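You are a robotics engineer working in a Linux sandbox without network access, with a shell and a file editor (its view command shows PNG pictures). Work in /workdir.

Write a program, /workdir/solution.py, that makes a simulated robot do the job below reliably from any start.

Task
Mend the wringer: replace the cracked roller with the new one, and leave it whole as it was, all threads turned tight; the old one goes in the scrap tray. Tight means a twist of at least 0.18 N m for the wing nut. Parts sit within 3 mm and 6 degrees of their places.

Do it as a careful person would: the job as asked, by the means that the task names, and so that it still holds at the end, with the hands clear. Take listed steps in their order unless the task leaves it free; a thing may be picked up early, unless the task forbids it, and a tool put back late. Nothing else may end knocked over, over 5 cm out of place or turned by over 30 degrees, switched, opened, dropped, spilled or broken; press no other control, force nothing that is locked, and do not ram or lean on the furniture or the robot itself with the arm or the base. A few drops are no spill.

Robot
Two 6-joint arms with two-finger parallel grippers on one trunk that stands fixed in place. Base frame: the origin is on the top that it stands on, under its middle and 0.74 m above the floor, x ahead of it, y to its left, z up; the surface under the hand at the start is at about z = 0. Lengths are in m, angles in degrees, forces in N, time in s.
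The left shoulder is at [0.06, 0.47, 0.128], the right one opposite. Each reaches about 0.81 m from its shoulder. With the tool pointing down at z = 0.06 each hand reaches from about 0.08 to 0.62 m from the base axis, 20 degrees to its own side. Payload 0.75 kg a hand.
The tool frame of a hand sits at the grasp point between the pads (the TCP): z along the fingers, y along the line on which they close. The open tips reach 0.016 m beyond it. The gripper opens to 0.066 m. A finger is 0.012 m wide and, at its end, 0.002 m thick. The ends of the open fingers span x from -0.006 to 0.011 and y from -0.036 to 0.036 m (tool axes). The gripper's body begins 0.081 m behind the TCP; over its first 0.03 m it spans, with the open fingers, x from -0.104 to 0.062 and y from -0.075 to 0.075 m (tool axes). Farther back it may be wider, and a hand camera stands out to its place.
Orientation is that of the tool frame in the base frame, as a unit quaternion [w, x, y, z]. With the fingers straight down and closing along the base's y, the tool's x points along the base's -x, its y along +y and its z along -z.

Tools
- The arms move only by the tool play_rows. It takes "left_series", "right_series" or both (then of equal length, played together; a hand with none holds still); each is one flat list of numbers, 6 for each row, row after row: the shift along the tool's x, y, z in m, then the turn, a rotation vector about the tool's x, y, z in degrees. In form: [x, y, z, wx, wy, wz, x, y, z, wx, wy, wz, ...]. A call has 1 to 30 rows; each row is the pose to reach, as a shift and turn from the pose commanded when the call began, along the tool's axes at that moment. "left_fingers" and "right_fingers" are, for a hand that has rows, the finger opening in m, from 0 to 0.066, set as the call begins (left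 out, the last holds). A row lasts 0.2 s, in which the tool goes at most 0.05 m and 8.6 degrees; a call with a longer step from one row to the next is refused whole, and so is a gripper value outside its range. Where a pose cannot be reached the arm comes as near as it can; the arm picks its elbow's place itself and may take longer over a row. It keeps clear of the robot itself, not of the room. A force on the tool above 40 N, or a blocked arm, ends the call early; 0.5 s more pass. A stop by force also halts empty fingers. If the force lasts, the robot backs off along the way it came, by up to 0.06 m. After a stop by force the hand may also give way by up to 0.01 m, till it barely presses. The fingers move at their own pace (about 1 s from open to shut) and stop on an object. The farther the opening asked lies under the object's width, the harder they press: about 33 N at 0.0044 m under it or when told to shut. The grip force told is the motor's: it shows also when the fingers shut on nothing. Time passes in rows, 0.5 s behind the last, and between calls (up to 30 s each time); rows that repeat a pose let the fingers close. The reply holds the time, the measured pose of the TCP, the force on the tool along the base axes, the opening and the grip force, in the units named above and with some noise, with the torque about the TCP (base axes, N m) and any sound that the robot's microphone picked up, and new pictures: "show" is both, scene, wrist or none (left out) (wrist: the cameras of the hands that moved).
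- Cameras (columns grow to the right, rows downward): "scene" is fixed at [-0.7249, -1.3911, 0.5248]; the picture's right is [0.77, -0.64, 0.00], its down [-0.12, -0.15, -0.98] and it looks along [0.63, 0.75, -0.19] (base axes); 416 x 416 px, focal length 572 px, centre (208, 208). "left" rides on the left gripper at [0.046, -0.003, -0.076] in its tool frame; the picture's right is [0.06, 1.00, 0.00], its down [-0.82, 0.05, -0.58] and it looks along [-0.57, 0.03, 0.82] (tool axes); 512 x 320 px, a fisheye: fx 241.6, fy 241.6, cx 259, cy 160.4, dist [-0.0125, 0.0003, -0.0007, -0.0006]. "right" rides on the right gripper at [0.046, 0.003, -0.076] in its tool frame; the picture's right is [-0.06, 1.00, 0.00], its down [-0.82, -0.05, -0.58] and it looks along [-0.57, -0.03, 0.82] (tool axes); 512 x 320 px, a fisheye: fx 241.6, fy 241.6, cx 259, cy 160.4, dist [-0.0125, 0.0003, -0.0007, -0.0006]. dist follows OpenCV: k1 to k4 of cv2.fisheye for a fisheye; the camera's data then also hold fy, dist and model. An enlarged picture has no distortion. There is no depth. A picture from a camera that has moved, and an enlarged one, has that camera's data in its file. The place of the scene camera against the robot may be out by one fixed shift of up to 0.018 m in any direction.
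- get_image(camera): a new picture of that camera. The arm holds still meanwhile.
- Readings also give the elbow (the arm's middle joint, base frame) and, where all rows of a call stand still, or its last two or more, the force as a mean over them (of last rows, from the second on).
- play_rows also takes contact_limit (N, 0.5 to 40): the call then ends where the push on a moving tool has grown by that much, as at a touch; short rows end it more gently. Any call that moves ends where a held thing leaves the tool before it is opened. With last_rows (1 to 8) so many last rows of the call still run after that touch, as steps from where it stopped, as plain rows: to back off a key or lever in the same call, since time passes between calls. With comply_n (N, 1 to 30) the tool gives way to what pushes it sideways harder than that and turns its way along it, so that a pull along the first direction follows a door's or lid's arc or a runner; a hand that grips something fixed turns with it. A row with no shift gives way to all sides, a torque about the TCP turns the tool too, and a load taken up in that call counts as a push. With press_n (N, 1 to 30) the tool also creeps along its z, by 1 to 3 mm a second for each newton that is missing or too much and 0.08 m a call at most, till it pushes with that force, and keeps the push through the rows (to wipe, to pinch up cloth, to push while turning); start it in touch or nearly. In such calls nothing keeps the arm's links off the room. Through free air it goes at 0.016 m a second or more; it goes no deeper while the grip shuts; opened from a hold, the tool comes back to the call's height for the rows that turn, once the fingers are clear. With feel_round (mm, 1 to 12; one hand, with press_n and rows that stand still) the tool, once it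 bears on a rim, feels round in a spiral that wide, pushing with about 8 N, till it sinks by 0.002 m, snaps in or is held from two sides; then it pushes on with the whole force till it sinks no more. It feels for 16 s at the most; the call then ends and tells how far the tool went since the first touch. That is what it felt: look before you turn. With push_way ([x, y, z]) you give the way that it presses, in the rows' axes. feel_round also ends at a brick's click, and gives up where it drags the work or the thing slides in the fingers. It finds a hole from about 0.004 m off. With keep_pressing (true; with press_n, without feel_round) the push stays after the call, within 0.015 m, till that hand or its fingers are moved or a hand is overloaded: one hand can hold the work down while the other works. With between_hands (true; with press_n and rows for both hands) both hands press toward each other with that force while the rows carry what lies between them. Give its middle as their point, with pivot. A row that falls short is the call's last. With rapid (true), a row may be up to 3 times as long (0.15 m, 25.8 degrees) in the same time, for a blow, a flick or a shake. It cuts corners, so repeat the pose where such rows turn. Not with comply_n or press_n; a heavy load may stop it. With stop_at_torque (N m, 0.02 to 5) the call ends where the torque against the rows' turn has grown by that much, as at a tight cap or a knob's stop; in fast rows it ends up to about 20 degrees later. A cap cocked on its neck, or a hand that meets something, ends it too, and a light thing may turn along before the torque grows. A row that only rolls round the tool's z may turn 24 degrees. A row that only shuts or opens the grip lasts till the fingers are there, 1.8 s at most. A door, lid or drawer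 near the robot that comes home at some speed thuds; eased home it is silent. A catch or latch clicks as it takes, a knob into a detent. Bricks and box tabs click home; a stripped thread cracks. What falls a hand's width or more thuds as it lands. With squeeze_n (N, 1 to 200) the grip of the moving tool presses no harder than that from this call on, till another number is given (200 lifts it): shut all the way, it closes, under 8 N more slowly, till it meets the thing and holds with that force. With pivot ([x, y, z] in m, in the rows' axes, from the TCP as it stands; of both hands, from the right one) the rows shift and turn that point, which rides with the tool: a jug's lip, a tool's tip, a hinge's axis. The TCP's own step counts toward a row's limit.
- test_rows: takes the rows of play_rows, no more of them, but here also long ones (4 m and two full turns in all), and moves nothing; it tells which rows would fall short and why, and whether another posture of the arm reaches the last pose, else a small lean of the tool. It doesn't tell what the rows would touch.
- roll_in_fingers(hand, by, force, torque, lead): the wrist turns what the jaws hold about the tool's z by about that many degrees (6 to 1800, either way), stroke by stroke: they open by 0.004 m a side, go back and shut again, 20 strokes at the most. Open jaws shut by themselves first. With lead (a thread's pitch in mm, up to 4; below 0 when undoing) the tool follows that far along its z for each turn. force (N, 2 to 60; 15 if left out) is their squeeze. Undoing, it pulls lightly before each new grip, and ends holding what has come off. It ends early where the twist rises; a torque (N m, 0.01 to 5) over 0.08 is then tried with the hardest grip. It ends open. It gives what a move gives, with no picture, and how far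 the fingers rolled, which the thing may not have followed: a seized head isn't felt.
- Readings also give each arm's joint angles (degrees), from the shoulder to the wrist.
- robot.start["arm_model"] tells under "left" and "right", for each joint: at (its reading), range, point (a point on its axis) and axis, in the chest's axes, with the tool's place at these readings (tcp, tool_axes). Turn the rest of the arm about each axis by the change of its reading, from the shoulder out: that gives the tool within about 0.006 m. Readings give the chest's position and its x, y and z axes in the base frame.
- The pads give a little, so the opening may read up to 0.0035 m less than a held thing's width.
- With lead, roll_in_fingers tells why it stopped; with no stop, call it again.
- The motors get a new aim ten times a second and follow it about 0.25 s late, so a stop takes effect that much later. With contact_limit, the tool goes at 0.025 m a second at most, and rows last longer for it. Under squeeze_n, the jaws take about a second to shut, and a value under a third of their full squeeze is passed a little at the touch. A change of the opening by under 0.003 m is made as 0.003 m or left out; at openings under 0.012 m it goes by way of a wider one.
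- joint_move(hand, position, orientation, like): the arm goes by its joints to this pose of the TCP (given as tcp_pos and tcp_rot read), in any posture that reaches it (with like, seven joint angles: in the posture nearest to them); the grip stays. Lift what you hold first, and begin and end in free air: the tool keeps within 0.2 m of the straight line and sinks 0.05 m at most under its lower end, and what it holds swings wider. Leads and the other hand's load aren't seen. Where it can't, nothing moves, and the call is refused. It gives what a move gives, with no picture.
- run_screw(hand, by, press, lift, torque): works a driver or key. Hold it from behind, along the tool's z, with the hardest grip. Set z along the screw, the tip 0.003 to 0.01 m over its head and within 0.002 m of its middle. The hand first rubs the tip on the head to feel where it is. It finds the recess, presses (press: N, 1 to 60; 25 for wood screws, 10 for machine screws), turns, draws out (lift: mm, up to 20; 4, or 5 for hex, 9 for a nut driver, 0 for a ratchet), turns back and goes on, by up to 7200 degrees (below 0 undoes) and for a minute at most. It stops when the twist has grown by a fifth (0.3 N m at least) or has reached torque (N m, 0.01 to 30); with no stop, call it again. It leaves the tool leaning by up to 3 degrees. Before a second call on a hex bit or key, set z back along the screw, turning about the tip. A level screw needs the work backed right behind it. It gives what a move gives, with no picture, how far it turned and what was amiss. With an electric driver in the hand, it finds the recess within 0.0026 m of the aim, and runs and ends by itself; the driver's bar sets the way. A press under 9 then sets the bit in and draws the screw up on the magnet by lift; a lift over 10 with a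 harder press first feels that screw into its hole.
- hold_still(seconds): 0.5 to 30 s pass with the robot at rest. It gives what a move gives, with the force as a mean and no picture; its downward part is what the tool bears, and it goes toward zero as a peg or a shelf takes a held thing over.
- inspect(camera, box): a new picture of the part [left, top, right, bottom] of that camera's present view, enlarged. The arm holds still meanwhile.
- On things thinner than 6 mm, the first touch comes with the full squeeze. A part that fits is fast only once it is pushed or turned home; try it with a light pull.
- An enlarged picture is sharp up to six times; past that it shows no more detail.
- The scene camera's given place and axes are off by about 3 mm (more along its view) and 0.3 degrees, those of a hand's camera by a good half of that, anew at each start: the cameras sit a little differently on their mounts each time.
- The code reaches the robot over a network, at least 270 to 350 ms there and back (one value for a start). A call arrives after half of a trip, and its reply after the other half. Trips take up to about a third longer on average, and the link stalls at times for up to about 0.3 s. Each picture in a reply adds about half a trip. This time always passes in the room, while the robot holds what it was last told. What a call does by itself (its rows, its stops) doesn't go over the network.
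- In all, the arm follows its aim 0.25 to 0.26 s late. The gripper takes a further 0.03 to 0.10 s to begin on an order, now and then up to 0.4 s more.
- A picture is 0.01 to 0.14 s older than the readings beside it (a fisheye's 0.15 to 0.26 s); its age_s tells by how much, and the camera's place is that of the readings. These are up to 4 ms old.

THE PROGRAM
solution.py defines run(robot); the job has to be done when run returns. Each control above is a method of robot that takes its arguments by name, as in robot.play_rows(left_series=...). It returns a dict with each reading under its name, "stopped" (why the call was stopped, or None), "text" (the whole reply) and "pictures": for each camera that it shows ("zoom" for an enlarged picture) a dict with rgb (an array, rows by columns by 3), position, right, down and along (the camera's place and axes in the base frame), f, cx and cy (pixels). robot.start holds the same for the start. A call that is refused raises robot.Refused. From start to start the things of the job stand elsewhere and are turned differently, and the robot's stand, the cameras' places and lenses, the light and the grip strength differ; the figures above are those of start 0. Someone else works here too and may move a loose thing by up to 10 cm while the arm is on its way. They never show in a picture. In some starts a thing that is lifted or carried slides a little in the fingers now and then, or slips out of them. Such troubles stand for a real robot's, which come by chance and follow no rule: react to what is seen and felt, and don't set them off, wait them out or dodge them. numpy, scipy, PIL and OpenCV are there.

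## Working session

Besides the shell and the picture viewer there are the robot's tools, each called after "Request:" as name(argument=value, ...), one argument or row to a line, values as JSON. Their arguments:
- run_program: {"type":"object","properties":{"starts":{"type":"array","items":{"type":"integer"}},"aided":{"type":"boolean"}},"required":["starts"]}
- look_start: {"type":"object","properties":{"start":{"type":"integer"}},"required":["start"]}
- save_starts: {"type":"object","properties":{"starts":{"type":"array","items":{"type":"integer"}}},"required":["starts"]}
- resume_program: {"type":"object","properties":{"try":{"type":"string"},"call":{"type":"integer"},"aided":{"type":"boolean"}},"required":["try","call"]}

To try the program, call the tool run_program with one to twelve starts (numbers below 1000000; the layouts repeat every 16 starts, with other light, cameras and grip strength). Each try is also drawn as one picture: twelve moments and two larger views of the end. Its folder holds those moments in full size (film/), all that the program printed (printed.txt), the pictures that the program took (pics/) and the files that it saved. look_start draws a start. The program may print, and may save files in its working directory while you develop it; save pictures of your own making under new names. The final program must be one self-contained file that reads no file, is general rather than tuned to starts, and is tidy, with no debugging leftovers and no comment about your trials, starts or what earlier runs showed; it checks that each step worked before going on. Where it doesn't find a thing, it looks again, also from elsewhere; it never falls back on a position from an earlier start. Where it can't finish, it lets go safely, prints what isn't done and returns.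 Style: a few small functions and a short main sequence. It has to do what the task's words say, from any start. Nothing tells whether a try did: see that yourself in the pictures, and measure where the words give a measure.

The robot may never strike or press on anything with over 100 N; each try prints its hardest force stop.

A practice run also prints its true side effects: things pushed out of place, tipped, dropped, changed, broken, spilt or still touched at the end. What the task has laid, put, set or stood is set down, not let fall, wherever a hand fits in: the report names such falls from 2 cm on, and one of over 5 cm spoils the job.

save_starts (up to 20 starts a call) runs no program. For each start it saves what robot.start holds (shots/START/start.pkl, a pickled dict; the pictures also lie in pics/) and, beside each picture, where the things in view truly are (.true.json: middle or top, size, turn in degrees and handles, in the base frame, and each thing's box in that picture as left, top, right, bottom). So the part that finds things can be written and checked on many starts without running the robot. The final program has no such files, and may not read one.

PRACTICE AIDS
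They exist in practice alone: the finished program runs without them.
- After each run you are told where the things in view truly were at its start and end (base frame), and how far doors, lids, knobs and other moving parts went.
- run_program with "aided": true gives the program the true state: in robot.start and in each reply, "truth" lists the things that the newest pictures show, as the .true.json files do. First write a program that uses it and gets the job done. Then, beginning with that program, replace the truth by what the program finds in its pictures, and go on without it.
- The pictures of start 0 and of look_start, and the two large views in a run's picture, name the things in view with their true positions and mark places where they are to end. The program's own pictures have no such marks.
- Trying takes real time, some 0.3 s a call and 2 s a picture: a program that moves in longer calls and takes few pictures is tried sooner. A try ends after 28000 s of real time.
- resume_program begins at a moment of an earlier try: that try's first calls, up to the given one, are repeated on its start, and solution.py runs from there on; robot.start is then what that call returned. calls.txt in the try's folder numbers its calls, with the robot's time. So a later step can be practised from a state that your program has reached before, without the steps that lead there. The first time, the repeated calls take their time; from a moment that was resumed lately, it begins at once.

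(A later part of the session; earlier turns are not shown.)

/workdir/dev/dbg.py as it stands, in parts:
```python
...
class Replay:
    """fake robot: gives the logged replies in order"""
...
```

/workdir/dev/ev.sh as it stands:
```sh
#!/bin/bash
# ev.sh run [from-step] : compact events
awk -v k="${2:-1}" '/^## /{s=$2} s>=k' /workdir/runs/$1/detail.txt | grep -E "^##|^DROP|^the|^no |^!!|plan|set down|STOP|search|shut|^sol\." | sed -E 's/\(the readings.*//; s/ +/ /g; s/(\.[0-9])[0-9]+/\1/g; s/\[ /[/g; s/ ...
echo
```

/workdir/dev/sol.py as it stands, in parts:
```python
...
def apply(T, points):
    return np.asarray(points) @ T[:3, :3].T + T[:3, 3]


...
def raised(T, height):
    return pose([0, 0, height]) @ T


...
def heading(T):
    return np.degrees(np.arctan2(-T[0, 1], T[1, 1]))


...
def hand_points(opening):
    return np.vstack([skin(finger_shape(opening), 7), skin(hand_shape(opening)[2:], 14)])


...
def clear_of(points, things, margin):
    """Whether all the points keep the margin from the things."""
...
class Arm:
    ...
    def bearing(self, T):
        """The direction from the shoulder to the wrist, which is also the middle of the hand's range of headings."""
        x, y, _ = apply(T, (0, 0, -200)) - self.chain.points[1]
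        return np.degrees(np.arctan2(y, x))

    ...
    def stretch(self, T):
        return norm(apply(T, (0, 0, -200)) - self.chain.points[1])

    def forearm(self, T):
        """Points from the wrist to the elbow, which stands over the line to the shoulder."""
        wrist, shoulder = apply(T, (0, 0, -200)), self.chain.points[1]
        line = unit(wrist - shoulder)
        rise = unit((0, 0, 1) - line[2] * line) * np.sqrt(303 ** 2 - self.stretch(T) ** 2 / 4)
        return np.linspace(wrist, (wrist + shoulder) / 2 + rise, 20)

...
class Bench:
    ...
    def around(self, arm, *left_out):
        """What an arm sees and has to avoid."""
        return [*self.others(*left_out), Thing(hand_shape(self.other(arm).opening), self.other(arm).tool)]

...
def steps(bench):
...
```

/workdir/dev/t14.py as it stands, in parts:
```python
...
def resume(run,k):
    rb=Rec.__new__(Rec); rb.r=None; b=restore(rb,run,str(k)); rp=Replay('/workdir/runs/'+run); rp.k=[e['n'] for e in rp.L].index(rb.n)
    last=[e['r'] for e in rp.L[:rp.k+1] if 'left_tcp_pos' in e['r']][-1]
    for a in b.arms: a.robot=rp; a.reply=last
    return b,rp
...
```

Request:
run_program(
  starts=[34,35,59,52,46,63,48,41,58,60,45,39],
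  aided=true,
)

```text
start 34: the program ran to its end; ended at 1782 s after 844 calls; force stops 0; side effects: none; picture: runs/026_start34/film.png
truly, at the start (base frame, m): new roller middle [0.285, 0.117, 0.028], turned -135.0 degrees; pressure bar middle [0.31, -0.11, 0.165], turned -90.0 degrees; sprung bearing middle [0.31, 0.021, 0.13], turned -90.0 degrees; wing nut middle [0.31, 0.05, 0.184], turned -90.0 degrees; wing nut middle [0.31, -0.27, 0.184], turned -90.0 degrees; cracked roller middle [0.31, -0.11, 0.102], turned -90.0 degrees; scrap top [0.36, -0.44, 0.004], turned -90.0 degrees; wringer handwheel middle [0.31, -0.14, 0.057], turned to 0.0 degrees (shut 0.0, open 360.0); wringer leaflet middle [0.535, -0.097, 0.133], turned -84.0 degrees; scrap tray middle [0.36, -0.44, 0.015], turned -90.0 degrees; roller cradle middle [0.317, 0.201, 0.021], turned 6.0 degrees
truly, at the end (base frame, m): new roller middle [0.31, -0.11, 0.102], turned -90.0 degrees; pressure bar middle [0.311, -0.111, 0.165], turned -90.0 degrees; sprung bearing middle [0.31, 0.022, 0.13], turned -90.0 degrees; wing nut middle [0.31, 0.05, 0.184], turned 31.0 degrees; wing nut middle [0.31, -0.27, 0.184], turned -50.0 degrees; cracked roller middle [0.366, -0.439, 0.027], turned -180.0 degrees; scrap top [0.362, -0.44, 0.004], turned -90.0 degrees; scrap tray middle [0.362, -0.44, 0.015], turned -90.0 degrees; wringer handwheel middle [0.31, -0.14, 0.057], turned to 0.0 degrees (shut 0.0, open 360.0); roller cradle middle [0.317, 0.201, 0.021], turned 6.0 degrees; wringer leaflet middle [0.535, -0.097, 0.133], turned -84.0 degrees
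truly, parts that move: wringer handwheel turns from 0 (shut) to 360 (open) degrees: 0 at the start, 0 to 0 on the way, 0 at the end
reached step 14 calls 844 real 1607 s cpu 114
the left bearing did not go home @ 468 | the right wing nut is not where it was @ 679 | no hand can move the right wing nut @ 687 | no hand can move the right wing nut @ 687 | no hand can move the right wing nut @ 687

start 35: the program ran to its end; ended at 1621 s after 804 calls; force stops 0; side effects: none; picture: runs/026_start35/film.png
truly, at the start (base frame, m): new roller middle [0.259, 0.102, 0.023], turned -157.0 degrees; pressure bar middle [0.31, -0.11, 0.165], turned -90.0 degrees; sprung bearing middle [0.31, 0.021, 0.13], turned -90.0 degrees; wing nut middle [0.31, 0.05, 0.184], turned -90.0 degrees; wing nut middle [0.31, -0.27, 0.184], turned -90.0 degrees; cracked roller middle [0.31, -0.11, 0.102], turned -90.0 degrees; scrap top [0.36, -0.44, 0.004], turned -90.0 degrees; wringer handwheel middle [0.31, -0.14, 0.057], turned to 0.0 degrees (shut 0.0, open 360.0); wringer leaflet middle [0.583, -0.108, 0.133], turned -88.0 degrees; roller cradle middle [0.291, 0.218, 0.021], turned 21.0 degrees; scrap tray middle [0.36, -0.44, 0.015], turned -90.0 degrees
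truly, at the end (base frame, m): new roller middle [0.31, -0.11, 0.102], turned -90.0 degrees; pressure bar middle [0.311, -0.109, 0.165], turned -90.0 degrees; sprung bearing middle [0.31, 0.022, 0.13], turned -90.0 degrees; wing nut middle [0.31, 0.05, 0.184], turned 34.0 degrees; wing nut middle [0.31, -0.27, 0.184], turned -67.0 degrees; cracked roller middle [0.366, -0.437, 0.027], turned 180.0 degrees; scrap top [0.36, -0.439, 0.004], turned -90.0 degrees; scrap tray middle [0.36, -0.439, 0.015], turned -90.0 degrees; roller cradle middle [0.291, 0.218, 0.021], turned 21.0 degrees; wringer handwheel middle [0.31, -0.14, 0.057], turned to 0.0 degrees (shut 0.0, open 360.0)
truly, parts that move: wringer handwheel turns from 0 (shut) to 360 (open) degrees: 0 at the start, 0 to 0 on the way, 0 at the end
reached step 14 calls 804 real 1462 s cpu 87
the left bearing did not go home @ 464

start 59: the program ran to its end; ended at 1719 s after 834 calls; force stops 0; side effects: none; picture: runs/026_start59/film.png
truly, at the start (base frame, m): new roller middle [0.226, 0.201, 0.031], turned -33.0 degrees; pressure bar middle [0.31, -0.11, 0.165], turned -90.0 degrees; sprung bearing middle [0.31, 0.021, 0.13], turned -90.0 degrees; sprung bearing middle [0.31, -0.242, 0.13], turned -90.0 degrees; wing nut middle [0.31, 0.05, 0.184], turned -90.0 degrees; wing nut middle [0.31, -0.27, 0.184], turned -90.0 degrees; cracked roller middle [0.31, -0.11, 0.102], turned -90.0 degrees; scrap top [0.36, -0.44, 0.004], turned -90.0 degrees; wringer handwheel middle [0.31, -0.14, 0.057], turned to 0.0 degrees (shut 0.0, open 360.0); wringer leaflet middle [0.492, -0.12, 0.133], turned -91.0 degrees; scrap tray middle [0.36, -0.44, 0.015], turned -90.0 degrees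; roller cradle middle [0.28, 0.219, 0.021], turned 11.0 degrees
truly, at the end (base frame, m): new roller middle [0.311, -0.11, 0.102], turned -90.0 degrees; pressure bar middle [0.309, -0.109, 0.165], turned -90.0 degrees; sprung bearing middle [0.31, 0.022, 0.13], turned -90.0 degrees; sprung bearing middle [0.309, -0.241, 0.13], turned -90.0 degrees; wing nut middle [0.31, 0.05, 0.184], turned 37.0 degrees; wing nut middle [0.31, -0.27, 0.184], turned 128.0 degrees; cracked roller middle [0.363, -0.44, 0.027], turned -180.0 degrees; scrap top [0.36, -0.44, 0.004], turned -90.0 degrees; scrap tray middle [0.36, -0.44, 0.015], turned -90.0 degrees; roller cradle middle [0.28, 0.22, 0.021], turned 10.0 degrees; wringer handwheel middle [0.31, -0.14, 0.057], turned to 0.0 degrees (shut 0.0, open 360.0); wringer leaflet middle [0.492, -0.12, 0.133], turned -91.0 degrees
truly, parts that move: wringer handwheel turns from 0 (shut) to 360 (open) degrees: 0 at the start, 0 to 0 on the way, 0 at the end
reached step 14 calls 834 real 1523 s cpu 82
the left wing nut did not go home @ 569 | the left wing nut did not go home @ 582

start 52: the program ran to its end; ended at 1649 s after 809 calls; force stops 0; side effects: none; picture: runs/026_start52/film.png
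truly, at the start (base frame, m): new roller middle [0.14, 0.133, 0.023], turned 45.0 degrees; pressure bar middle [0.26, -0.01, 0.165], turned -90.0 degrees; sprung bearing middle [0.26, 0.122, 0.13], turned -90.0 degrees; sprung bearing middle [0.26, -0.142, 0.13], turned -90.0 degrees; wing nut middle [0.26, 0.15, 0.184], turned -90.0 degrees; wing nut middle [0.26, -0.17, 0.184], turned -90.0 degrees; cracked roller middle [0.26, -0.01, 0.102], turned -90.0 degrees; scrap top [0.31, -0.34, 0.004], turned -90.0 degrees; wringer handwheel middle [0.26, -0.04, 0.057], turned to 0.0 degrees (shut 0.0, open 360.0); wringer leaflet middle [0.508, 0.092, 0.133], turned -79.0 degrees; scrap tray middle [0.31, -0.34, 0.015], turned -90.0 degrees; roller cradle middle [0.195, 0.255, 0.021], turned 15.0 degrees
truly, at the end (base frame, m): new roller middle [0.261, -0.012, 0.102], turned -90.0 degrees; pressure bar middle [0.261, -0.009, 0.165], turned -90.0 degrees; sprung bearing middle [0.26, 0.122, 0.13], turned -90.0 degrees; sprung bearing middle [0.259, -0.142, 0.13], turned -90.0 degrees; wing nut middle [0.26, 0.15, 0.184], turned -141.0 degrees; wing nut middle [0.26, -0.17, 0.184], turned 140.0 degrees; cracked roller middle [0.312, -0.339, 0.027], turned 0.0 degrees; scrap top [0.311, -0.339, 0.004], turned -90.0 degrees; scrap tray middle [0.311, -0.339, 0.015], turned -90.0 degrees; roller cradle middle [0.195, 0.255, 0.021], turned 15.0 degrees; wringer handwheel middle [0.26, -0.04, 0.057], turned to 0.0 degrees (shut 0.0, open 360.0); wringer leaflet middle [0.508, 0.092, 0.133], turned -79.0 degrees
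truly, parts that move: wringer handwheel turns from 0 (shut) to 360 (open) degrees: 0 at the start, 0 to 0 on the way, 0 at the end
reached step 14 calls 809 real 1482 s cpu 84

start 46: the program ran to its end; ended at 1641 s after 798 calls; force stops 0; side effects: none; picture: runs/026_start46/film.png
truly, at the start (base frame, m): new roller middle [0.2, 0.159, 0.027], turned -141.0 degrees; pressure bar middle [0.31, -0.01, 0.165], turned -90.0 degrees; sprung bearing middle [0.31, 0.122, 0.13], turned -90.0 degrees; sprung bearing middle [0.31, -0.142, 0.13], turned -90.0 degrees; wing nut middle [0.31, 0.15, 0.184], turned -90.0 degrees; wing nut middle [0.31, -0.17, 0.184], turned -90.0 degrees; cracked roller middle [0.31, -0.01, 0.102], turned -90.0 degrees; scrap top [0.36, -0.34, 0.004], turned -90.0 degrees; wringer handwheel middle [0.31, -0.04, 0.057], turned to 0.0 degrees (shut 0.0, open 360.0); scrap tray middle [0.36, -0.34, 0.015], turned -90.0 degrees; roller cradle middle [0.249, 0.254, 0.021], turned 5.0 degrees; wringer leaflet middle [0.565, -0.018, 0.133], turned -103.0 degrees
truly, at the end (base frame, m): new roller middle [0.31, -0.01, 0.102], turned 90.0 degrees; pressure bar middle [0.311, -0.009, 0.165], turned -90.0 degrees; sprung bearing middle [0.31, 0.122, 0.13], turned -91.0 degrees; sprung bearing middle [0.31, -0.141, 0.13], turned -90.0 degrees; wing nut middle [0.31, 0.15, 0.184], turned -139.0 degrees; wing nut middle [0.31, -0.17, 0.184], turned -42.0 degrees; cracked roller middle [0.363, -0.337, 0.027], turned 0.0 degrees; scrap top [0.361, -0.339, 0.004], turned -90.0 degrees; scrap tray middle [0.361, -0.339, 0.015], turned -90.0 degrees; roller cradle middle [0.249, 0.254, 0.021], turned 5.0 degrees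; wringer handwheel middle [0.31, -0.04, 0.057], turned to 0.0 degrees (shut 0.0, open 360.0)
truly, parts that move: wringer handwheel turns from 0 (shut) to 360 (open) degrees: 0 at the start, 0 to 0 on the way, 0 at the end
reached step 14 calls 798 real 1485 s cpu 82
the left wing nut did not go home @ 553

start 63: the program ran to its end; ended at 953 s after 459 calls; force stops 0; side effects: wr roller old is still touched; picture: runs/026_start63/film.png
truly, at the start (base frame, m): new roller middle [0.137, 0.283, 0.031], turned 33.0 degrees; pressure bar middle [0.26, 0.09, 0.165], turned -90.0 degrees; sprung bearing middle [0.26, -0.042, 0.13], turned -90.0 degrees; wing nut middle [0.26, 0.25, 0.184], turned -90.0 degrees; wing nut middle [0.26, -0.07, 0.184], turned -90.0 degrees; cracked roller middle [0.26, 0.09, 0.102], turned -90.0 degrees; scrap top [0.31, -0.24, 0.004], turned -90.0 degrees; roller cradle middle [0.199, 0.312, 0.021], turned 2.0 degrees; scrap tray middle [0.31, -0.24, 0.015], turned -90.0 degrees; wringer handwheel middle [0.26, 0.06, 0.057], turned to 0.0 degrees (shut 0.0, open 360.0); wringer leaflet middle [0.482, 0.083, 0.133], turned -91.0 degrees
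truly, at the end (base frame, m): new roller middle [0.137, 0.284, 0.031], turned 32.0 degrees; pressure bar middle [0.4, 0.447, 0.008], turned 0.0 degrees; sprung bearing middle [0.4, 0.348, 0.026], turned -90.0 degrees; sprung bearing middle [0.142, -0.128, 0.026], turned -90.0 degrees; wing nut middle [0.076, 0.199, 0.007], turned -157.0 degrees; wing nut middle [0.083, -0.19, 0.011], turned 89.0 degrees; cracked roller middle [0.099, 0.112, 0.025], turned -104.0 degrees; scrap top [0.31, -0.24, 0.004], turned -90.0 degrees; wringer handwheel middle [0.26, 0.06, 0.057], turned to -4.4 degrees (shut 0.0, open 360.0); roller cradle middle [0.199, 0.312, 0.021], turned 2.0 degrees; wringer leaflet middle [0.482, 0.083, 0.133], turned -91.0 degrees; scrap tray middle [0.31, -0.24, 0.015], turned -90.0 degrees
truly, parts that move: wringer handwheel turns from 0 (shut) to 360 (open) degrees: 0 at the start, -4.4 to 0 on the way, -4.4 at the end
reached step 6 calls 459 real 953 s cpu 110
the right hand has no clear way @ 455 | the right hand has no clear way @ 456 | the right hand has no clear way @ 456 | the right hand has no clear way @ 457 | the right hand has no clear way @ 458 | the right hand has no clear way @ 459 | Traceback (most recent call last): | sol.Trouble: the cracked roller could not be moved

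start 48: the program ran to its end; ended at 1760 s after 858 calls; force stops 0; side effects: none; picture: runs/026_start48/film.png
truly, at the start (base frame, m): new roller middle [0.311, 0.174, 0.028], turned 35.0 degrees; pressure bar middle [0.31, -0.06, 0.165], turned -90.0 degrees; sprung bearing middle [0.31, 0.071, 0.13], turned -90.0 degrees; sprung bearing middle [0.31, -0.192, 0.13], turned -90.0 degrees; wing nut middle [0.31, 0.1, 0.184], turned -90.0 degrees; wing nut middle [0.31, -0.22, 0.184], turned -90.0 degrees; cracked roller middle [0.31, -0.06, 0.102], turned -90.0 degrees; scrap top [0.36, -0.39, 0.004], turned -90.0 degrees; wringer handwheel middle [0.31, -0.09, 0.057], turned to 0.0 degrees (shut 0.0, open 360.0); roller cradle middle [0.379, 0.241, 0.021], turned 1.0 degrees; scrap tray middle [0.36, -0.39, 0.015], turned -90.0 degrees; wringer leaflet middle [0.587, -0.032, 0.133], turned -95.0 degrees
truly, at the end (base frame, m): new roller middle [0.31, -0.06, 0.102], turned 90.0 degrees; pressure bar middle [0.309, -0.06, 0.165], turned -90.0 degrees; sprung bearing middle [0.31, 0.072, 0.13], turned -90.0 degrees; sprung bearing middle [0.31, -0.192, 0.13], turned 90.0 degrees; wing nut middle [0.31, 0.1, 0.184], turned -135.0 degrees; wing nut middle [0.31, -0.22, 0.184], turned -52.0 degrees; cracked roller middle [0.363, -0.389, 0.027], turned 180.0 degrees; scrap top [0.36, -0.39, 0.004], turned -90.0 degrees; scrap tray middle [0.36, -0.39, 0.015], turned -90.0 degrees; roller cradle middle [0.379, 0.241, 0.021], turned 1.0 degrees; wringer handwheel middle [0.31, -0.09, 0.057], turned to 0.0 degrees (shut 0.0, open 360.0)
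truly, parts that move: wringer handwheel turns from 0 (shut) to 360 (open) degrees: 0 at the start, 0 to 0 on the way, 0 at the end
reached step 14 calls 858 real 1612 s cpu 128
the right bearing has slipped out of the fingers @ 321 | no hand can move the right bearing @ 325 | the right bearing did not go home @ 540 | the left wing nut did not go home @ 613

start 41: the program ran to its end; ended at 1663 s after 814 calls; force stops 0; side effects: none; picture: runs/026_start41/film.png
truly, at the start (base frame, m): new roller middle [0.232, 0.054, 0.023], turned 86.0 degrees; pressure bar middle [0.31, -0.06, 0.165], turned -90.0 degrees; sprung bearing middle [0.31, 0.071, 0.13], turned -90.0 degrees; sprung bearing middle [0.31, -0.192, 0.13], turned -90.0 degrees; wing nut middle [0.31, 0.1, 0.184], turned -90.0 degrees; wing nut middle [0.31, -0.22, 0.184], turned -90.0 degrees; cracked roller middle [0.31, -0.06, 0.102], turned -90.0 degrees; scrap top [0.36, -0.39, 0.004], turned -90.0 degrees; wringer handwheel middle [0.31, -0.09, 0.057], turned to 0.0 degrees (shut 0.0, open 360.0); wringer leaflet middle [0.509, -0.089, 0.133], turned -92.0 degrees; scrap tray middle [0.36, -0.39, 0.015], turned -90.0 degrees; roller cradle middle [0.35, 0.24, 0.021], turned 0.0 degrees
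truly, at the end (base frame, m): new roller middle [0.31, -0.059, 0.102], turned 90.0 degrees; pressure bar middle [0.309, -0.06, 0.165], turned -90.0 degrees; sprung bearing middle [0.31, 0.071, 0.13], turned -91.0 degrees; sprung bearing middle [0.31, -0.191, 0.13], turned -91.0 degrees; wing nut middle [0.31, 0.1, 0.184], turned -142.0 degrees; wing nut middle [0.31, -0.22, 0.184], turned -50.0 degrees; cracked roller middle [0.363, -0.389, 0.027], turned -180.0 degrees; scrap top [0.36, -0.39, 0.004], turned -90.0 degrees; scrap tray middle [0.36, -0.39, 0.015], turned -90.0 degrees; roller cradle middle [0.35, 0.24, 0.021], turned 0.0 degrees; wringer handwheel middle [0.31, -0.09, 0.057], turned to 0.0 degrees (shut 0.0, open 360.0); wringer leaflet middle [0.509, -0.089, 0.133], turned -92.0 degrees
truly, parts that move: wringer handwheel turns from 0 (shut) to 360 (open) degrees: 0 at the start, 0 to 0 on the way, 0 at the end
reached step 14 calls 814 real 1476 s cpu 87
the right bearing did not go home @ 498

start 58: the program ran to its end; ended at 1623 s after 796 calls; force stops 0; side effects: none; picture: runs/026_start58/film.png
truly, at the start (base frame, m): new roller middle [0.289, 0.228, 0.029], turned 122.0 degrees; pressure bar middle [0.31, -0.06, 0.165], turned -90.0 degrees; sprung bearing middle [0.31, 0.071, 0.13], turned -90.0 degrees; sprung bearing middle [0.31, -0.192, 0.13], turned -90.0 degrees; wing nut middle [0.31, 0.1, 0.184], turned -90.0 degrees; wing nut middle [0.31, -0.22, 0.184], turned -90.0 degrees; cracked roller middle [0.31, -0.06, 0.102], turned -90.0 degrees; scrap top [0.36, -0.39, 0.004], turned -90.0 degrees; wringer handwheel middle [0.31, -0.09, 0.057], turned to 0.0 degrees (shut 0.0, open 360.0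); roller cradle middle [0.321, 0.277, 0.021], turned -2.0 degrees; wringer leaflet middle [0.565, -0.039, 0.133], turned -98.0 degrees; scrap tray middle [0.36, -0.39, 0.015], turned -90.0 degrees
truly, at the end (base frame, m): new roller middle [0.31, -0.061, 0.102], turned 90.0 degrees; pressure bar middle [0.31, -0.059, 0.165], turned -90.0 degrees; sprung bearing middle [0.31, 0.071, 0.13], turned -90.0 degrees; wing nut middle [0.31, 0.1, 0.184], turned 35.0 degrees; wing nut middle [0.31, -0.22, 0.184], turned 132.0 degrees; cracked roller middle [0.364, -0.389, 0.027], turned 180.0 degrees; scrap top [0.36, -0.39, 0.004], turned -90.0 degrees; scrap tray middle [0.36, -0.39, 0.015], turned -90.0 degrees; roller cradle middle [0.321, 0.277, 0.021], turned -3.0 degrees; wringer handwheel middle [0.31, -0.09, 0.057], turned to 0.0 degrees (shut 0.0, open 360.0)
truly, parts that move: wringer handwheel turns from 0 (shut) to 360 (open) degrees: 0 at the start, 0 to 0 on the way, 0 at the end
reached step 14 calls 796 real 1446 s cpu 85
the right wing nut did not go home @ 685

start 60: the program ran to its end; ended at 1536 s after 787 calls; force stops 0; side effects: none; picture: runs/026_start60/film.png
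truly, at the start (base frame, m): new roller middle [0.204, 0.224, 0.031], turned -15.0 degrees; pressure bar middle [0.31, -0.06, 0.165], turned -90.0 degrees; sprung bearing middle [0.31, 0.072, 0.13], turned -90.0 degrees; sprung bearing middle [0.31, -0.192, 0.13], turned -90.0 degrees; wing nut middle [0.31, 0.1, 0.184], turned -90.0 degrees; wing nut middle [0.31, -0.22, 0.184], turned -90.0 degrees; cracked roller middle [0.31, -0.06, 0.102], turned -90.0 degrees; scrap top [0.36, -0.39, 0.004], turned -90.0 degrees; wringer handwheel middle [0.31, -0.09, 0.057], turned to 0.0 degrees (shut 0.0, open 360.0); wringer leaflet middle [0.512, -0.072, 0.133], turned -83.0 degrees; roller cradle middle [0.258, 0.221, 0.021], turned 10.0 degrees; scrap tray middle [0.36, -0.39, 0.015], turned -90.0 degrees
truly, at the end (base frame, m): new roller middle [0.31, -0.061, 0.102], turned -90.0 degrees; pressure bar middle [0.309, -0.06, 0.165], turned -90.0 degrees; sprung bearing middle [0.31, 0.072, 0.13], turned -91.0 degrees; sprung bearing middle [0.31, -0.191, 0.13], turned -88.0 degrees; wing nut middle [0.31, 0.1, 0.184], turned -134.0 degrees; wing nut middle [0.31, -0.22, 0.184], turned 129.0 degrees; cracked roller middle [0.362, -0.388, 0.027], turned -179.0 degrees; scrap top [0.361, -0.39, 0.004], turned -90.0 degrees; scrap tray middle [0.361, -0.39, 0.015], turned -90.0 degrees; roller cradle middle [0.258, 0.222, 0.021], turned 11.0 degrees; wringer handwheel middle [0.31, -0.09, 0.057], turned to 0.0 degrees (shut 0.0, open 360.0); wringer leaflet middle [0.512, -0.072, 0.133], turned -83.0 degrees
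truly, parts that move: wringer handwheel turns from 0 (shut) to 360 (open) degrees: 0 at the start, 0 to 0 on the way, 0 at the end
reached step 14 calls 787 real 1384 s cpu 82
the new roller cannot be made out in the hand @ 410

start 45: the program ran to its end; ended at 1608 s after 794 calls; force stops 0; side effects: none; picture: runs/026_start45/film.png
truly, at the start (base frame, m): new roller middle [0.268, 0.16, 0.023], turned 4.0 degrees; pressure bar middle [0.31, -0.06, 0.165], turned -90.0 degrees; sprung bearing middle [0.31, 0.071, 0.13], turned -90.0 degrees; sprung bearing middle [0.31, -0.192, 0.13], turned -90.0 degrees; wing nut middle [0.31, 0.1, 0.184], turned -90.0 degrees; wing nut middle [0.31, -0.22, 0.184], turned -90.0 degrees; cracked roller middle [0.31, -0.06, 0.102], turned -90.0 degrees; scrap top [0.36, -0.39, 0.004], turned -90.0 degrees; wringer handwheel middle [0.31, -0.09, 0.057], turned to 0.0 degrees (shut 0.0, open 360.0); wringer leaflet middle [0.528, -0.101, 0.133], turned -95.0 degrees; roller cradle middle [0.336, 0.234, 0.021], turned -7.0 degrees; scrap tray middle [0.36, -0.39, 0.015], turned -90.0 degrees
truly, at the end (base frame, m): new roller middle [0.31, -0.06, 0.102], turned -90.0 degrees; pressure bar middle [0.31, -0.06, 0.165], turned -90.0 degrees; sprung bearing middle [0.31, 0.072, 0.13], turned -91.0 degrees; sprung bearing middle [0.31, -0.192, 0.13], turned -91.0 degrees; wing nut middle [0.31, 0.1, 0.184], turned 42.0 degrees; wing nut middle [0.31, -0.22, 0.184], turned -51.0 degrees; cracked roller middle [0.362, -0.389, 0.027], turned -180.0 degrees; scrap top [0.361, -0.389, 0.004], turned -90.0 degrees; scrap tray middle [0.361, -0.389, 0.015], turned -90.0 degrees; roller cradle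 middle [0.336, 0.234, 0.021], turned -7.0 degrees; wringer handwheel middle [0.31, -0.09, 0.057], turned to 0.0 degrees (shut 0.0, open 360.0); wringer leaflet middle [0.528, -0.101, 0.133], turned -95.0 degrees
truly, parts that move: wringer handwheel turns from 0 (shut) to 360 (open) degrees: 0 at the start, 0 to 0 on the way, 0 at the end
reached step 14 calls 794 real 1446 s cpu 82

start 39: the program ran to its end; ended at 1799 s after 896 calls; force stops 0; side effects: none; picture: runs/026_start39/film.png
truly, at the start (base frame, m): new roller middle [0.154, 0.143, 0.023], turned 25.0 degrees; pressure bar middle [0.31, -0.06, 0.165], turned -90.0 degrees; wing nut middle [0.31, 0.1, 0.184], turned -90.0 degrees; wing nut middle [0.31, -0.22, 0.184], turned -90.0 degrees; cracked roller middle [0.31, -0.06, 0.102], turned -90.0 degrees; scrap top [0.36, -0.39, 0.004], turned -90.0 degrees; wringer handwheel middle [0.31, -0.09, 0.057], turned to 0.0 degrees (shut 0.0, open 360.0); scrap tray middle [0.36, -0.39, 0.015], turned -90.0 degrees; roller cradle middle [0.295, 0.236, 0.021], turned -14.0 degrees; wringer leaflet middle [0.59, -0.028, 0.133], turned -95.0 degrees
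truly, at the end (base frame, m): new roller middle [0.311, -0.059, 0.102], turned -90.0 degrees; pressure bar middle [0.31, -0.06, 0.165], turned -90.0 degrees; sprung bearing middle [0.31, 0.071, 0.13], turned -91.0 degrees; sprung bearing middle [0.31, -0.191, 0.13], turned -90.0 degrees; wing nut middle [0.31, 0.1, 0.184], turned 42.0 degrees; wing nut middle [0.31, -0.22, 0.184], turned -43.0 degrees; cracked roller middle [0.361, -0.388, 0.027], turned 180.0 degrees; scrap top [0.361, -0.39, 0.004], turned -90.0 degrees; scrap tray middle [0.361, -0.39, 0.015], turned -90.0 degrees; roller cradle middle [0.295, 0.236, 0.021], turned -14.0 degrees; wringer handwheel middle [0.31, -0.09, 0.057], turned to 0.0 degrees (shut 0.0, open 360.0)
truly, parts that move: wringer handwheel turns from 0 (shut) to 360 (open) degrees: 0 at the start, 0 to 0 on the way, 0 at the end
reached step 14 calls 896 real 1608 s cpu 101
the right bearing did not go home @ 501 | the right bearing did not go home @ 516 | the right bearing did not go home @ 531 | the right wing nut did not go home @ 768 | the right wing nut did not go home @ 778
```

```bash
cd /workdir; bash dev/ev.sh 026_start63 1 | cut -c1-170 | head -70
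```

```text
## 1 taking off the nut
 set down nut [1.2 -0.3 -0.3 -0.3 -0.2 0. ] stretch 329 tilt 0
## 2 taking off the nut
 set down nut [1.7 1.0 0.8 0.4 0.0 -0.0] stretch 300 tilt 1
## 3 taking out the pressure bar
 plan pressure bar False 10 26 tilt 0 [0. -2. 12.] [-17. 17.]
 shut pressure bar [0.6 0.2 0.0 -0.0 0.0 -0.2] 33.2 [1.1 -2. -0.2]
 set down pressure bar [1.4 0.0 -0.5 0.1 -0.4 -0.1 ] stretch 353 tilt 0
## 4 taking out the bearing
 plan bearing left False 6 26 tilt 0 [0. -2. 47.] [-9. 9.]
 shut bearing [-0.0 0.7 -0.0 0.0 -0.0 -0.1] 16.4 [-0.3 1.9 0.2]
 set down bearing [1.2 -1.4 -0.0 -0.2 -0.4 -0.0] stretch 385 tilt 1
## 5 taking out the bearing
 plan bearing right False 6 26 tilt 0 [0. 2. 47.] [-9. 9.]
 shut bearing [0.0 0.7 2.2 0.2 -0.1 0.2 ] 16.4 [-1. -1.7 -0.4]
 set down bearing [2.1 3.1 0.5 0.7 -0.0 -0.1] stretch 377 tilt 0
## 6 scrapping the cracked roller
 search scrap tray 280.3 [49.7 -331.3 -1.5] [-0. 0.0 1. ] -89.9
 plan cracked roller False 6 26 tilt 20 [0. -23. 3.] [-23. 23.]
 shut cracked roller [0.0 -2.0 -0.8 -0.5 0.0 -0.6 ] 44.8 [-1.5 -10.5 -1.1]
 STOP stopped in row 10 (hand): the held thing left the tool; the commanded pose is now the measured one
the cracked roller has slipped out of the fingers @368
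 search cracked roller 50.8 [-163.1 24.2 22.8] [-0. -0. 1.] -13.8
 search cracked roller 130.6 [-163.1 24.7 22.7] [0. 0. 1.] -13.7
 search scrap tray 301.4 [49.9 -331.5 -1.3] [-0. 0.0 1. ] -89.8
 plan cracked roller False 6 26 tilt 20 [0. 1. 3.] [-23. 23.]
 shut cracked roller [0.4 -0.6 1.8 0.1 0.0 -0.2] 45.0 [1.1 3.7 5.1]
the hand has no clear way @442
 search scrap tray 2 [49.9 -331.5 -1.3] [-0. 0.0 1. ] -89.8
the hand has no clear way @443
 search scrap tray 2 [49.9 -331.5 -1.3] [-0. 0.0 1. ] -89.8
the hand has no clear way @444 @444
 search scrap tray 2 [49.9 -331.5 -1.3] [-0. 0.0 1. ] -89.8
the hand has no clear way @445
 search scrap tray 2 [49.9 -331.5 -1.3] [-0. 0.0 1. ] -89.8
the hand has no clear way @446
 search scrap tray 2 [49.9 -331.5 -1.3] [-0. 0.0 1. ] -89.8
the hand has no clear way @447 @447
 search scrap tray 2 [49.9 -331.5 -1.3] [-0. 0.0 1. ] -89.8
the hand has no clear way @448
 search scrap tray 2 [49.9 -331.5 -1.3] [-0. 0.0 1. ] -89.8
the hand has no clear way @449
 search scrap tray 2 [49.9 -331.5 -1.3] [-0. 0.0 1. ] -89.8
the hand has no clear way @450 @450
 search scrap tray 2 [49.9 -331.5 -1.3] [-0. 0.0 1. ] -89.8
the hand has no clear way @451
 search scrap tray 2 [49.9 -331.5 -1.3] [-0. 0.0 1. ] -89.8
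the hand has no clear way @452
 search scrap tray 2 [49.9 -331.5 -1.3] [-0. 0.0 1. ] -89.8
the hand has no clear way @453 @453
 search scrap tray 2 [49.9 -331.5 -1.3] [-0. 0.0 1. ] -89.8
the hand has no clear way @454
 search scrap tray 2 [49.9 -331.5 -1.3] [-0. 0.0 1. ] -89.8
the hand has no clear way @455
 search scrap tray 2 [49.9 -331.5 -1.3] [-0. 0.0 1. ] -89.8
the hand has no clear way @456 @456
 search scrap tray 2 [49.9 -331.5 -1.3] [-0. 0.0 1. ] -89.8
the hand has no clear way @457
 search scrap tray 2 [49.9 -331.5 -1.3] [-0. 0.0 1. ] -89.8
the hand has no clear way @458
 search scrap tray 2 [49.9 -331.5 -1.3] [-0. 0.0 1. ] -89.8
the hand has no clear way @459
sol.Trouble: the cracked roller could not be moved
```

View /workdir/runs/026_start63/film.png

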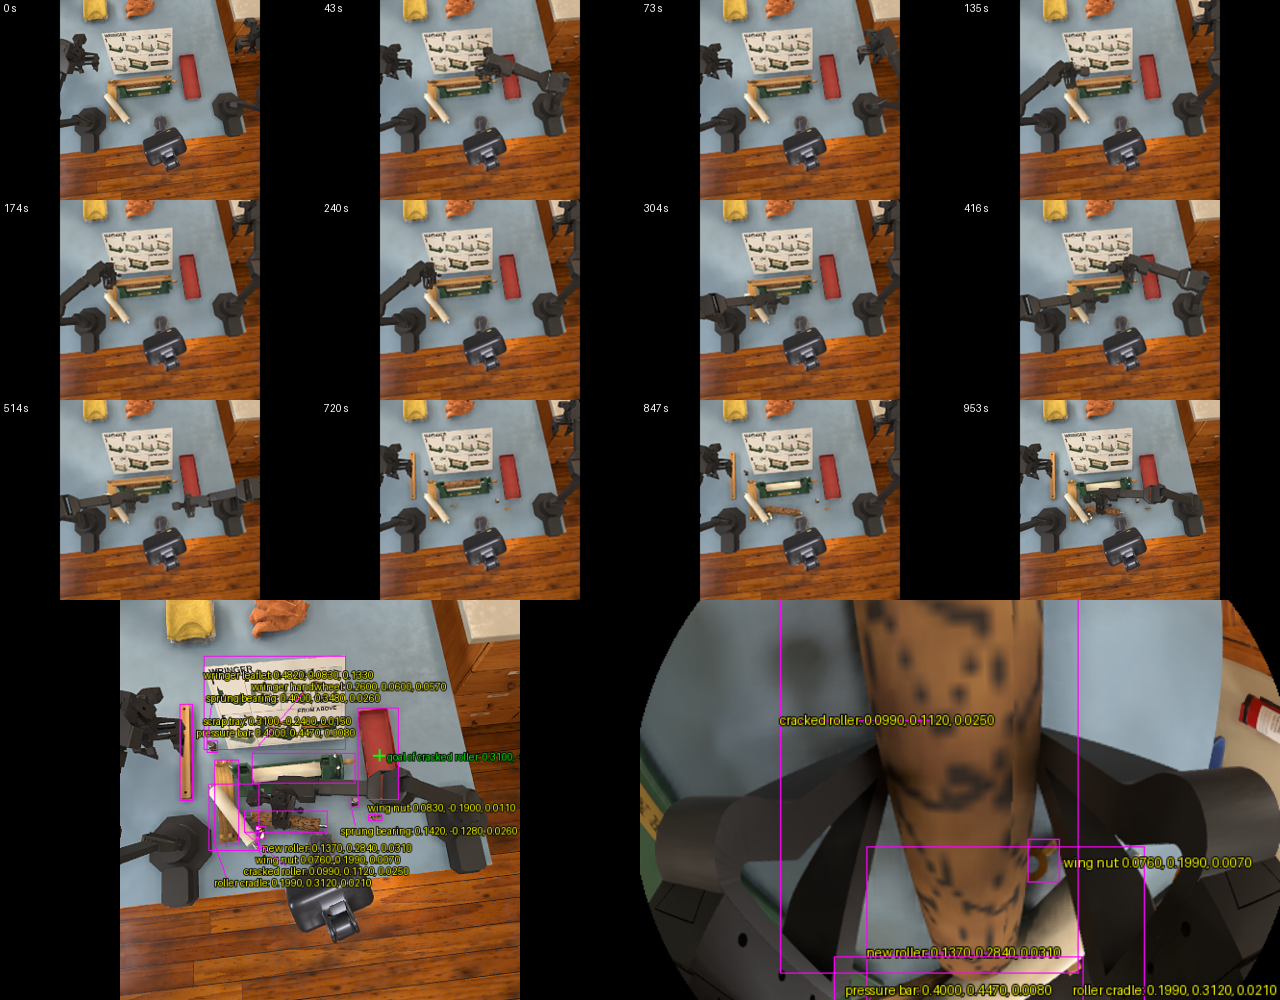

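```bash
cd /workdir/dev && cat t14.py; cat rec.py | head -70; sed -n 1,40p t36.py
```

```text
from dbg import *
import sys,io,contextlib
def resume(run,k):
    rb=Rec.__new__(Rec); rb.r=None; b=restore(rb,run,str(k)); rp=Replay('/workdir/runs/'+run); rp.k=[e['n'] for e in rp.L].index(rb.n)
    last=[e['r'] for e in rp.L[:rp.k+1] if 'left_tcp_pos' in e['r']][-1]
    for a in b.arms: a.robot=rp; a.reply=last
    return b,rp
if __name__=='__main__':
    b,rp=resume('019_start1',7); old=Arm.play; out=[]
    def play(s,cmds,opening=None,**k):
        q0=s.q; r=old(s,cmds,opening,**k)
        if s.name=='left' and len(cmds)>2:
            qn=s.chain.inverse(cmds[-1],s.q); ql=s.chain.inverse(cmds[-2],s.q); qr=s.chain.inverse(s.read,s.q)
            out.append(f"{rp.n} st{s.stretch(s.tool):.0f} moved{(s.q-q0)[1:3]} q-cmd{(qr-ql)[1:3]} q-neutral{(qr-qn)[1:3]} lag{s.lag[1:3]} sag{s.sag[1:3]}")
        return r
    Arm.play=play
    with contextlib.redirect_stdout(io.StringIO()): put_in(b,b.new)
    print('\n'.join(out))
"""dev only: wraps the robot, logs each call and reply (pictures as png bytes)"""
import pickle, cv2, numpy as np
def pack(r):
    r=dict(r); P={}
    for c,p in r.get('pictures',{}).items():
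        p=dict(p); p['png']=cv2.imencode('.jpg',p.pop('rgb')[...,::-1],[cv2.IMWRITE_JPEG_QUALITY,97,cv2.IMWRITE_JPEG_SAMPLING_FACTOR,cv2.IMWRITE_JPEG_SAMPLING_FACTOR_444])[1].tobytes(); P[c]=p
    r['pictures']=P; return r
def unpack(r):
    for c,p in r.get('pictures',{}).items():
        if 'png' in p: p['rgb']=cv2.imdecode(np.frombuffer(p.pop('png'),np.uint8),1)[...,::-1].copy()
    return r
class Rec:
    def __init__(s,robot):
        s.r=robot; s.start=robot.start; s.Refused=robot.Refused; s.f=open('log.pkl','wb'); s.n=0; s.tag=''
        s.put('start',{},robot.start)
    def put(s,name,kw,r):
        pickle.dump(dict(n=s.n,name=name,kw=kw,tag=s.tag,r=pack(r)),s.f); s.f.flush()
    def __getattr__(s,name):
        def call(**kw):
            s.n+=1
            try: r=getattr(s.r,name)(**kw)
            except s.Refused as e:
                s.put(name,kw,{'refused':str(e)}); raise
            s.put(name,kw,r); return r
        return call
def load(run,pics=True):
    import glob
    d=run if '/' in run else sorted(glob.glob(f'/workdir/runs/{run}*'))[-1]
    f=open(d+'/log.pkl','rb'); out=[]
    while True:
        try: e=pickle.load(f)
        except Exception: break
        if pics: unpack(e['r'])
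        out.append(e)
    return out
class _P(pickle.Pickler):
    def persistent_id(s,o): return 'robot' if isinstance(o,Rec) else None
def checkpoint(robot,name,state):
    with open(f'ck_{name}.pkl','wb') as f: _P(f).dump((robot.n,state))
    print(f'== checkpoint {name} at call {robot.n}',flush=True)
def restore(robot,run,name):
    import glob
    class U(pickle.Unpickler):
        def persistent_load(s,p): return robot
    d=sorted(glob.glob(f'/workdir/runs/{run}*'))[0]
    robot.n,state=U(open(f'{d}/ck_{name}.pkl','rb')).load(); return state
def scene_zoom(robot,pic,X,name,half=36):
    d=np.array(X)-pic['position']; z=d@pic['along']; u=np.round([pic['cx']+pic['f']*(d@pic['right'])/z, pic['cy']+pic['f']*(d@pic['down'])/z])
    r=robot.inspect(camera='scene', box=[int(u[0]-half),int(u[1]-half),int(u[0]+half),int(u[1]+half)])
    cv2.imwrite(name+'.png', r['pictures']['zoom']['rgb'][..., ::-1])
from t35 import *
ims=[]
for f in sorted(glob.glob('cases/'+sys.argv[1]+'*')):
    b,p,V,at,T=get(f); out=io.StringIO(); p.T=upright((*at[:2],0))
    with contextlib.redirect_stdout(out): ok=b.search(p,V,(p.T,*p.perches))
    c=apply(p.T,(p.points.min(0)+p.points.max(0))/2)
    print(f[6:-4],p.name,'true',T and (T[0].round().tolist(),T[2]),'found',ok,c.round(),'%.0f'%np.degrees(np.arccos(p.T[2,2])),'%.0f'%float(out.getvalue().splitlines()[-1].split(p.name)[1].split()[0]))
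    for failures in (0,1,2,5) if p.toppled else (0,1,3,7,11):
        t0=time.time()
        try:
            stops=detour(b,p,failures); T0=p.T; plan(b,p,stops or parking(b,p),bool(stops),failures); p.T=T0; print('     ',failures,'%.1fs'%(time.time()-t0)); break
        except Trouble as e: print('     ',failures,e,'%.1fs'%(time.time()-t0))
    for v in V:
        u=(v.project(T[0] if T else c)*3).astype(int); im=np.pad(draw(v,[p],b.others(p),3),((400,400),(400,400),(0,0))); u=np.clip(u,-200,[1700,1150]); im=im[u[1]+310:u[1]+490,u[0]+310:u[0]+490].copy(); cv2.putText(im,f[7:9]+f[15:-4],(3,12),0,.4,(0,255,255)); ims.append(im)
grid(ims,8,h=180)
```

```bash
cd /workdir/dev && cat > upto.py <<'E'
"""offline: the bench as it was at a call of a run (replayed from a checkpoint, loosely)"""
from t14 import *
class Stop(Exception): pass
def upto(run,k,n,quiet=True):
    b,rp=resume(run,k); g=Replay.__getattr__
    class R:
        Refused=Replay.Refused; start=b.arms[0].robot_start
        def __getattr__(s,name):
            def call(**kw):
                if rp.n>=n: raise Stop
                return getattr(rp,name)(**kw)
            return call
    for a in b.arms: a.robot=R()
    out=io.StringIO()
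    with contextlib.redirect_stdout(out if quiet else sys.stdout):
        try:
            for name,action,*args in steps(b)[k:]: action(b,*args)
        except Stop: pass
        except AssertionError as e: print('diverged',e,file=sys.stderr)
    return b,rp,out.getvalue()
E
cat > t44.py <<'E'
from upto import *
b,rp,out=upto('026_start63',6,442); print(rp.n); print(out[-1200:])
arm=b.arms[1]; T=arm.tool; print(T, arm.stretch(T), heading(T), arm.bearing(T), b.body.T[:3,3])
pts=np.vstack([hand_points(round(arm.opening)),apply(arm.hold,arm.part.points)])
for z in (0,15,30,60,100,150,200,250):
    S=apply(raised(T,z),pts); print(z,round(arm.stretch(raised(T,z))),S[:,2].min().round(),[(t.name,next((m for m in (14,9,5,1,-3,-6) if clear_of(S,[t],m)),None)) for t in b.around(arm,arm.part) if not clear_of(S,[t],14)], clear_of(arm.forearm(raised(T,z)),b.around(arm,arm.part),30))
E
timeout 500 python3 t44.py 2>&1 | tail -40
```

```text
/workdir/dev/sol.py:663: RuntimeWarning: invalid value encountered in sqrt
  rise = unit((0, 0, 1) - line[2] * line) * np.sqrt(303 ** 2 - self.stretch(T) ** 2 / 4)
442
 [(151, 0.83), (188, 0.89), (79, 0.94), (75, 0.91), (12, 0.35), (0, 0.0), (210, 0.72), (159, 0.76), (154, 0.82), (109, 0.83)]
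     try [  58. -332.    0.] [0. 0. 1.] -90 0.79 197.4 [(152, 0.84), (187, 0.89), (78, 0.96), (75, 0.91), (12, 0.4), (0, 0.0), (212, 0.75), (161, 0.68), (151, 0.68), (107, 0.87)]
     try [  42. -324.    0.] [0. 0. 1.] 85 0.75 165.5 [(151, 0.83), (188, 0.89), (77, 0.92), (74, 0.92), (11, 0.4), (0, 0.0), (211, 0.73), (160, 0.7), (148, 0.68), (111, 0.81)]
   search scrap tray 303.66495000000015 [  49.9  -331.49   -1.39] [-0.    0.01  1.  ] -89.90217382308833
  plan cracked roller right False 6 26 tilt 20 [0. 1. 3.] [-23.  23.]
   travel left 14 [[165.0, 395.0, 298.0], [4.0, 291.0, 299.0]]
   travel right 14 [[161.0, -588.0, 305.0], [-120.0, -300.0, 305.0], [-146.0, 21.0, 75.0]]
   cal right 1 [-0.23  0.21  0.03  0.06  0.21  0.  ] 0.95 148
   fit cracked roller [-1.86 -0.12 -0.81  0.23 -0.07 -0.31] 0.84 173
   shut cracked roller [ 0.46 -0.68  1.81  0.19  0.   -0.24] 45.0 [1.1 3.7 5.1]
   cal right 2 [ 0.8  -0.46 -0.73 -0.23  0.12 -0.08] 0.47 90
   fit cracked roller [ 0.09  0.34  0.21 -0.08  0.03  0.13] 0.72 242
the right hand has no clear way
!! at call None

[[  -0.24   -0.91   -0.33 -160.82]
 [  -0.97    0.23    0.08   21.3 ]
 [   0.01    0.34   -0.94   30.53]
 [   0.      0.      0.      1.  ]] 584.8033182890113 75.79888225010295 79.95854759065337 [-259.6   -86.31   -0.6 ]
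0 585 2.0 [('thing', -3), ('left wing nut', -3), ('new roller', 1)] True
15 587 17.0 [('thing', -3), ('left wing nut', 1), ('new roller', 1)] True
30 590 32.0 [('thing', -3), ('left wing nut', 9), ('new roller', 9)] True
60 597 62.0 [('thing', -3)] True
100 608 102.0 [('thing', -3)] True
150 626 152.0 [('thing', 1)] True
200 647 202.0 [('thing', 5)] True
250 671 252.0 [('thing', 9)] True
```

```bash
cd /workdir && for r in 026_start39 026_start34 026_start35 026_start41 026_start48 026_start59 026_start58 026_start46; do echo "== $r"; awk '/^## /{s=$2} s>=8' runs/$r/detail.txt | grep -E "set down (left|right)|did not go" | sed -E 's/ +/ /g; s/(\.[0-9])[0-9]+/\1/g; s/\[ /[/g; s/set down //; s/wing //' | awk '/did not/{printf " XX"; next} {printf "\n%s",$0}' | grep -B0 -A1 XX | grep -v "^--"; done
```

```text
== 026_start39
 right bearing [0.4 1.9 18.8 1.1 -0.7 0.0] stretch 454 tilt 0 XX
 right bearing [0.9 2.4 18.8 1.2 -0.9 0.2 ] stretch 454 tilt 1 XX
 right bearing [0.1 2.1 17.7 1.2 -0.5 0.1] stretch 454 tilt 1 XX
 right bearing [2.1 2.1 0.3 0.4 -0.7 0.0] stretch 438 tilt 2
 right nut [1.2 1.7 4.6 0.8 -1.0 -0.2 ] stretch 451 tilt 0 XX
 right nut [1.6 0.8 4.9 0.7 -0.9 0.0] stretch 449 tilt 1 XX
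 right nut [0.5 -0.2 1.0 0.4 -0.5 0.0] stretch 450 tilt 1
== 026_start34
 left bearing [0.3 -3.5 19.3 -1.3 -0.6 -0.0] stretch 549 tilt 9 XX
 left bearing [0.1 -0.5 0.5 -0.6 -0.2 0.1 ] stretch 550 tilt 9
== 026_start35
 left bearing [0.3 -2.7 19.0 -1.2 -0.3 0.1] stretch 551 tilt 10 XX
 left bearing [0.1 -0.2 0.2 -0.6 -0.2 0.0] stretch 550 tilt 10
== 026_start41
 right bearing [0.1 3.7 16.9 1.0 -0.7 0.2] stretch 458 tilt 0 XX
 right bearing [0.7 1.1 0.4 0.6 -0.3 -0.0] stretch 456 tilt 1
== 026_start48
 right bearing [0.5 1.2 17.7 1.1 -0.8 0.1] stretch 457 tilt 0 XX
 right bearing [0.6 1.2 0.2 0.4 -0.2 -0.0] stretch 458 tilt 2
 left nut [0.3 -0.3 3.0 -0.6 -0.3 0. ] stretch 527 tilt 0 XX
 left nut [-0.2 0.6 -0.2 -0.1 -0.2 0.0] stretch 527 tilt 0
== 026_start59
 left nut [-1.5 0.7 3.4 -0.3 -0.1 -0.0] stretch 572 tilt 0 XX
 left nut [-0.1 0.1 3.6 -0.5 -0.3 -0.2] stretch 571 tilt 0 XX
 left nut [-0.2 0.4 -1.6 -0.4 -0.2 0.0] stretch 571 tilt 0
== 026_start58
 right nut [0.9 0.8 4.5 0.6 -0.7 -0.1] stretch 454 tilt 1 XX
 right nut [0.5 -0.6 1.4 0.1 -0.2 -0.1] stretch 455 tilt 0
== 026_start46
 left nut [1.6 -0.6 5.0 -0.6 -0.7 0.0] stretch 498 tilt 0 XX
 left nut [-0.3 -0.0 1.5 -0.1 -0.1 -0.1 ] stretch 499 tilt 0
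```

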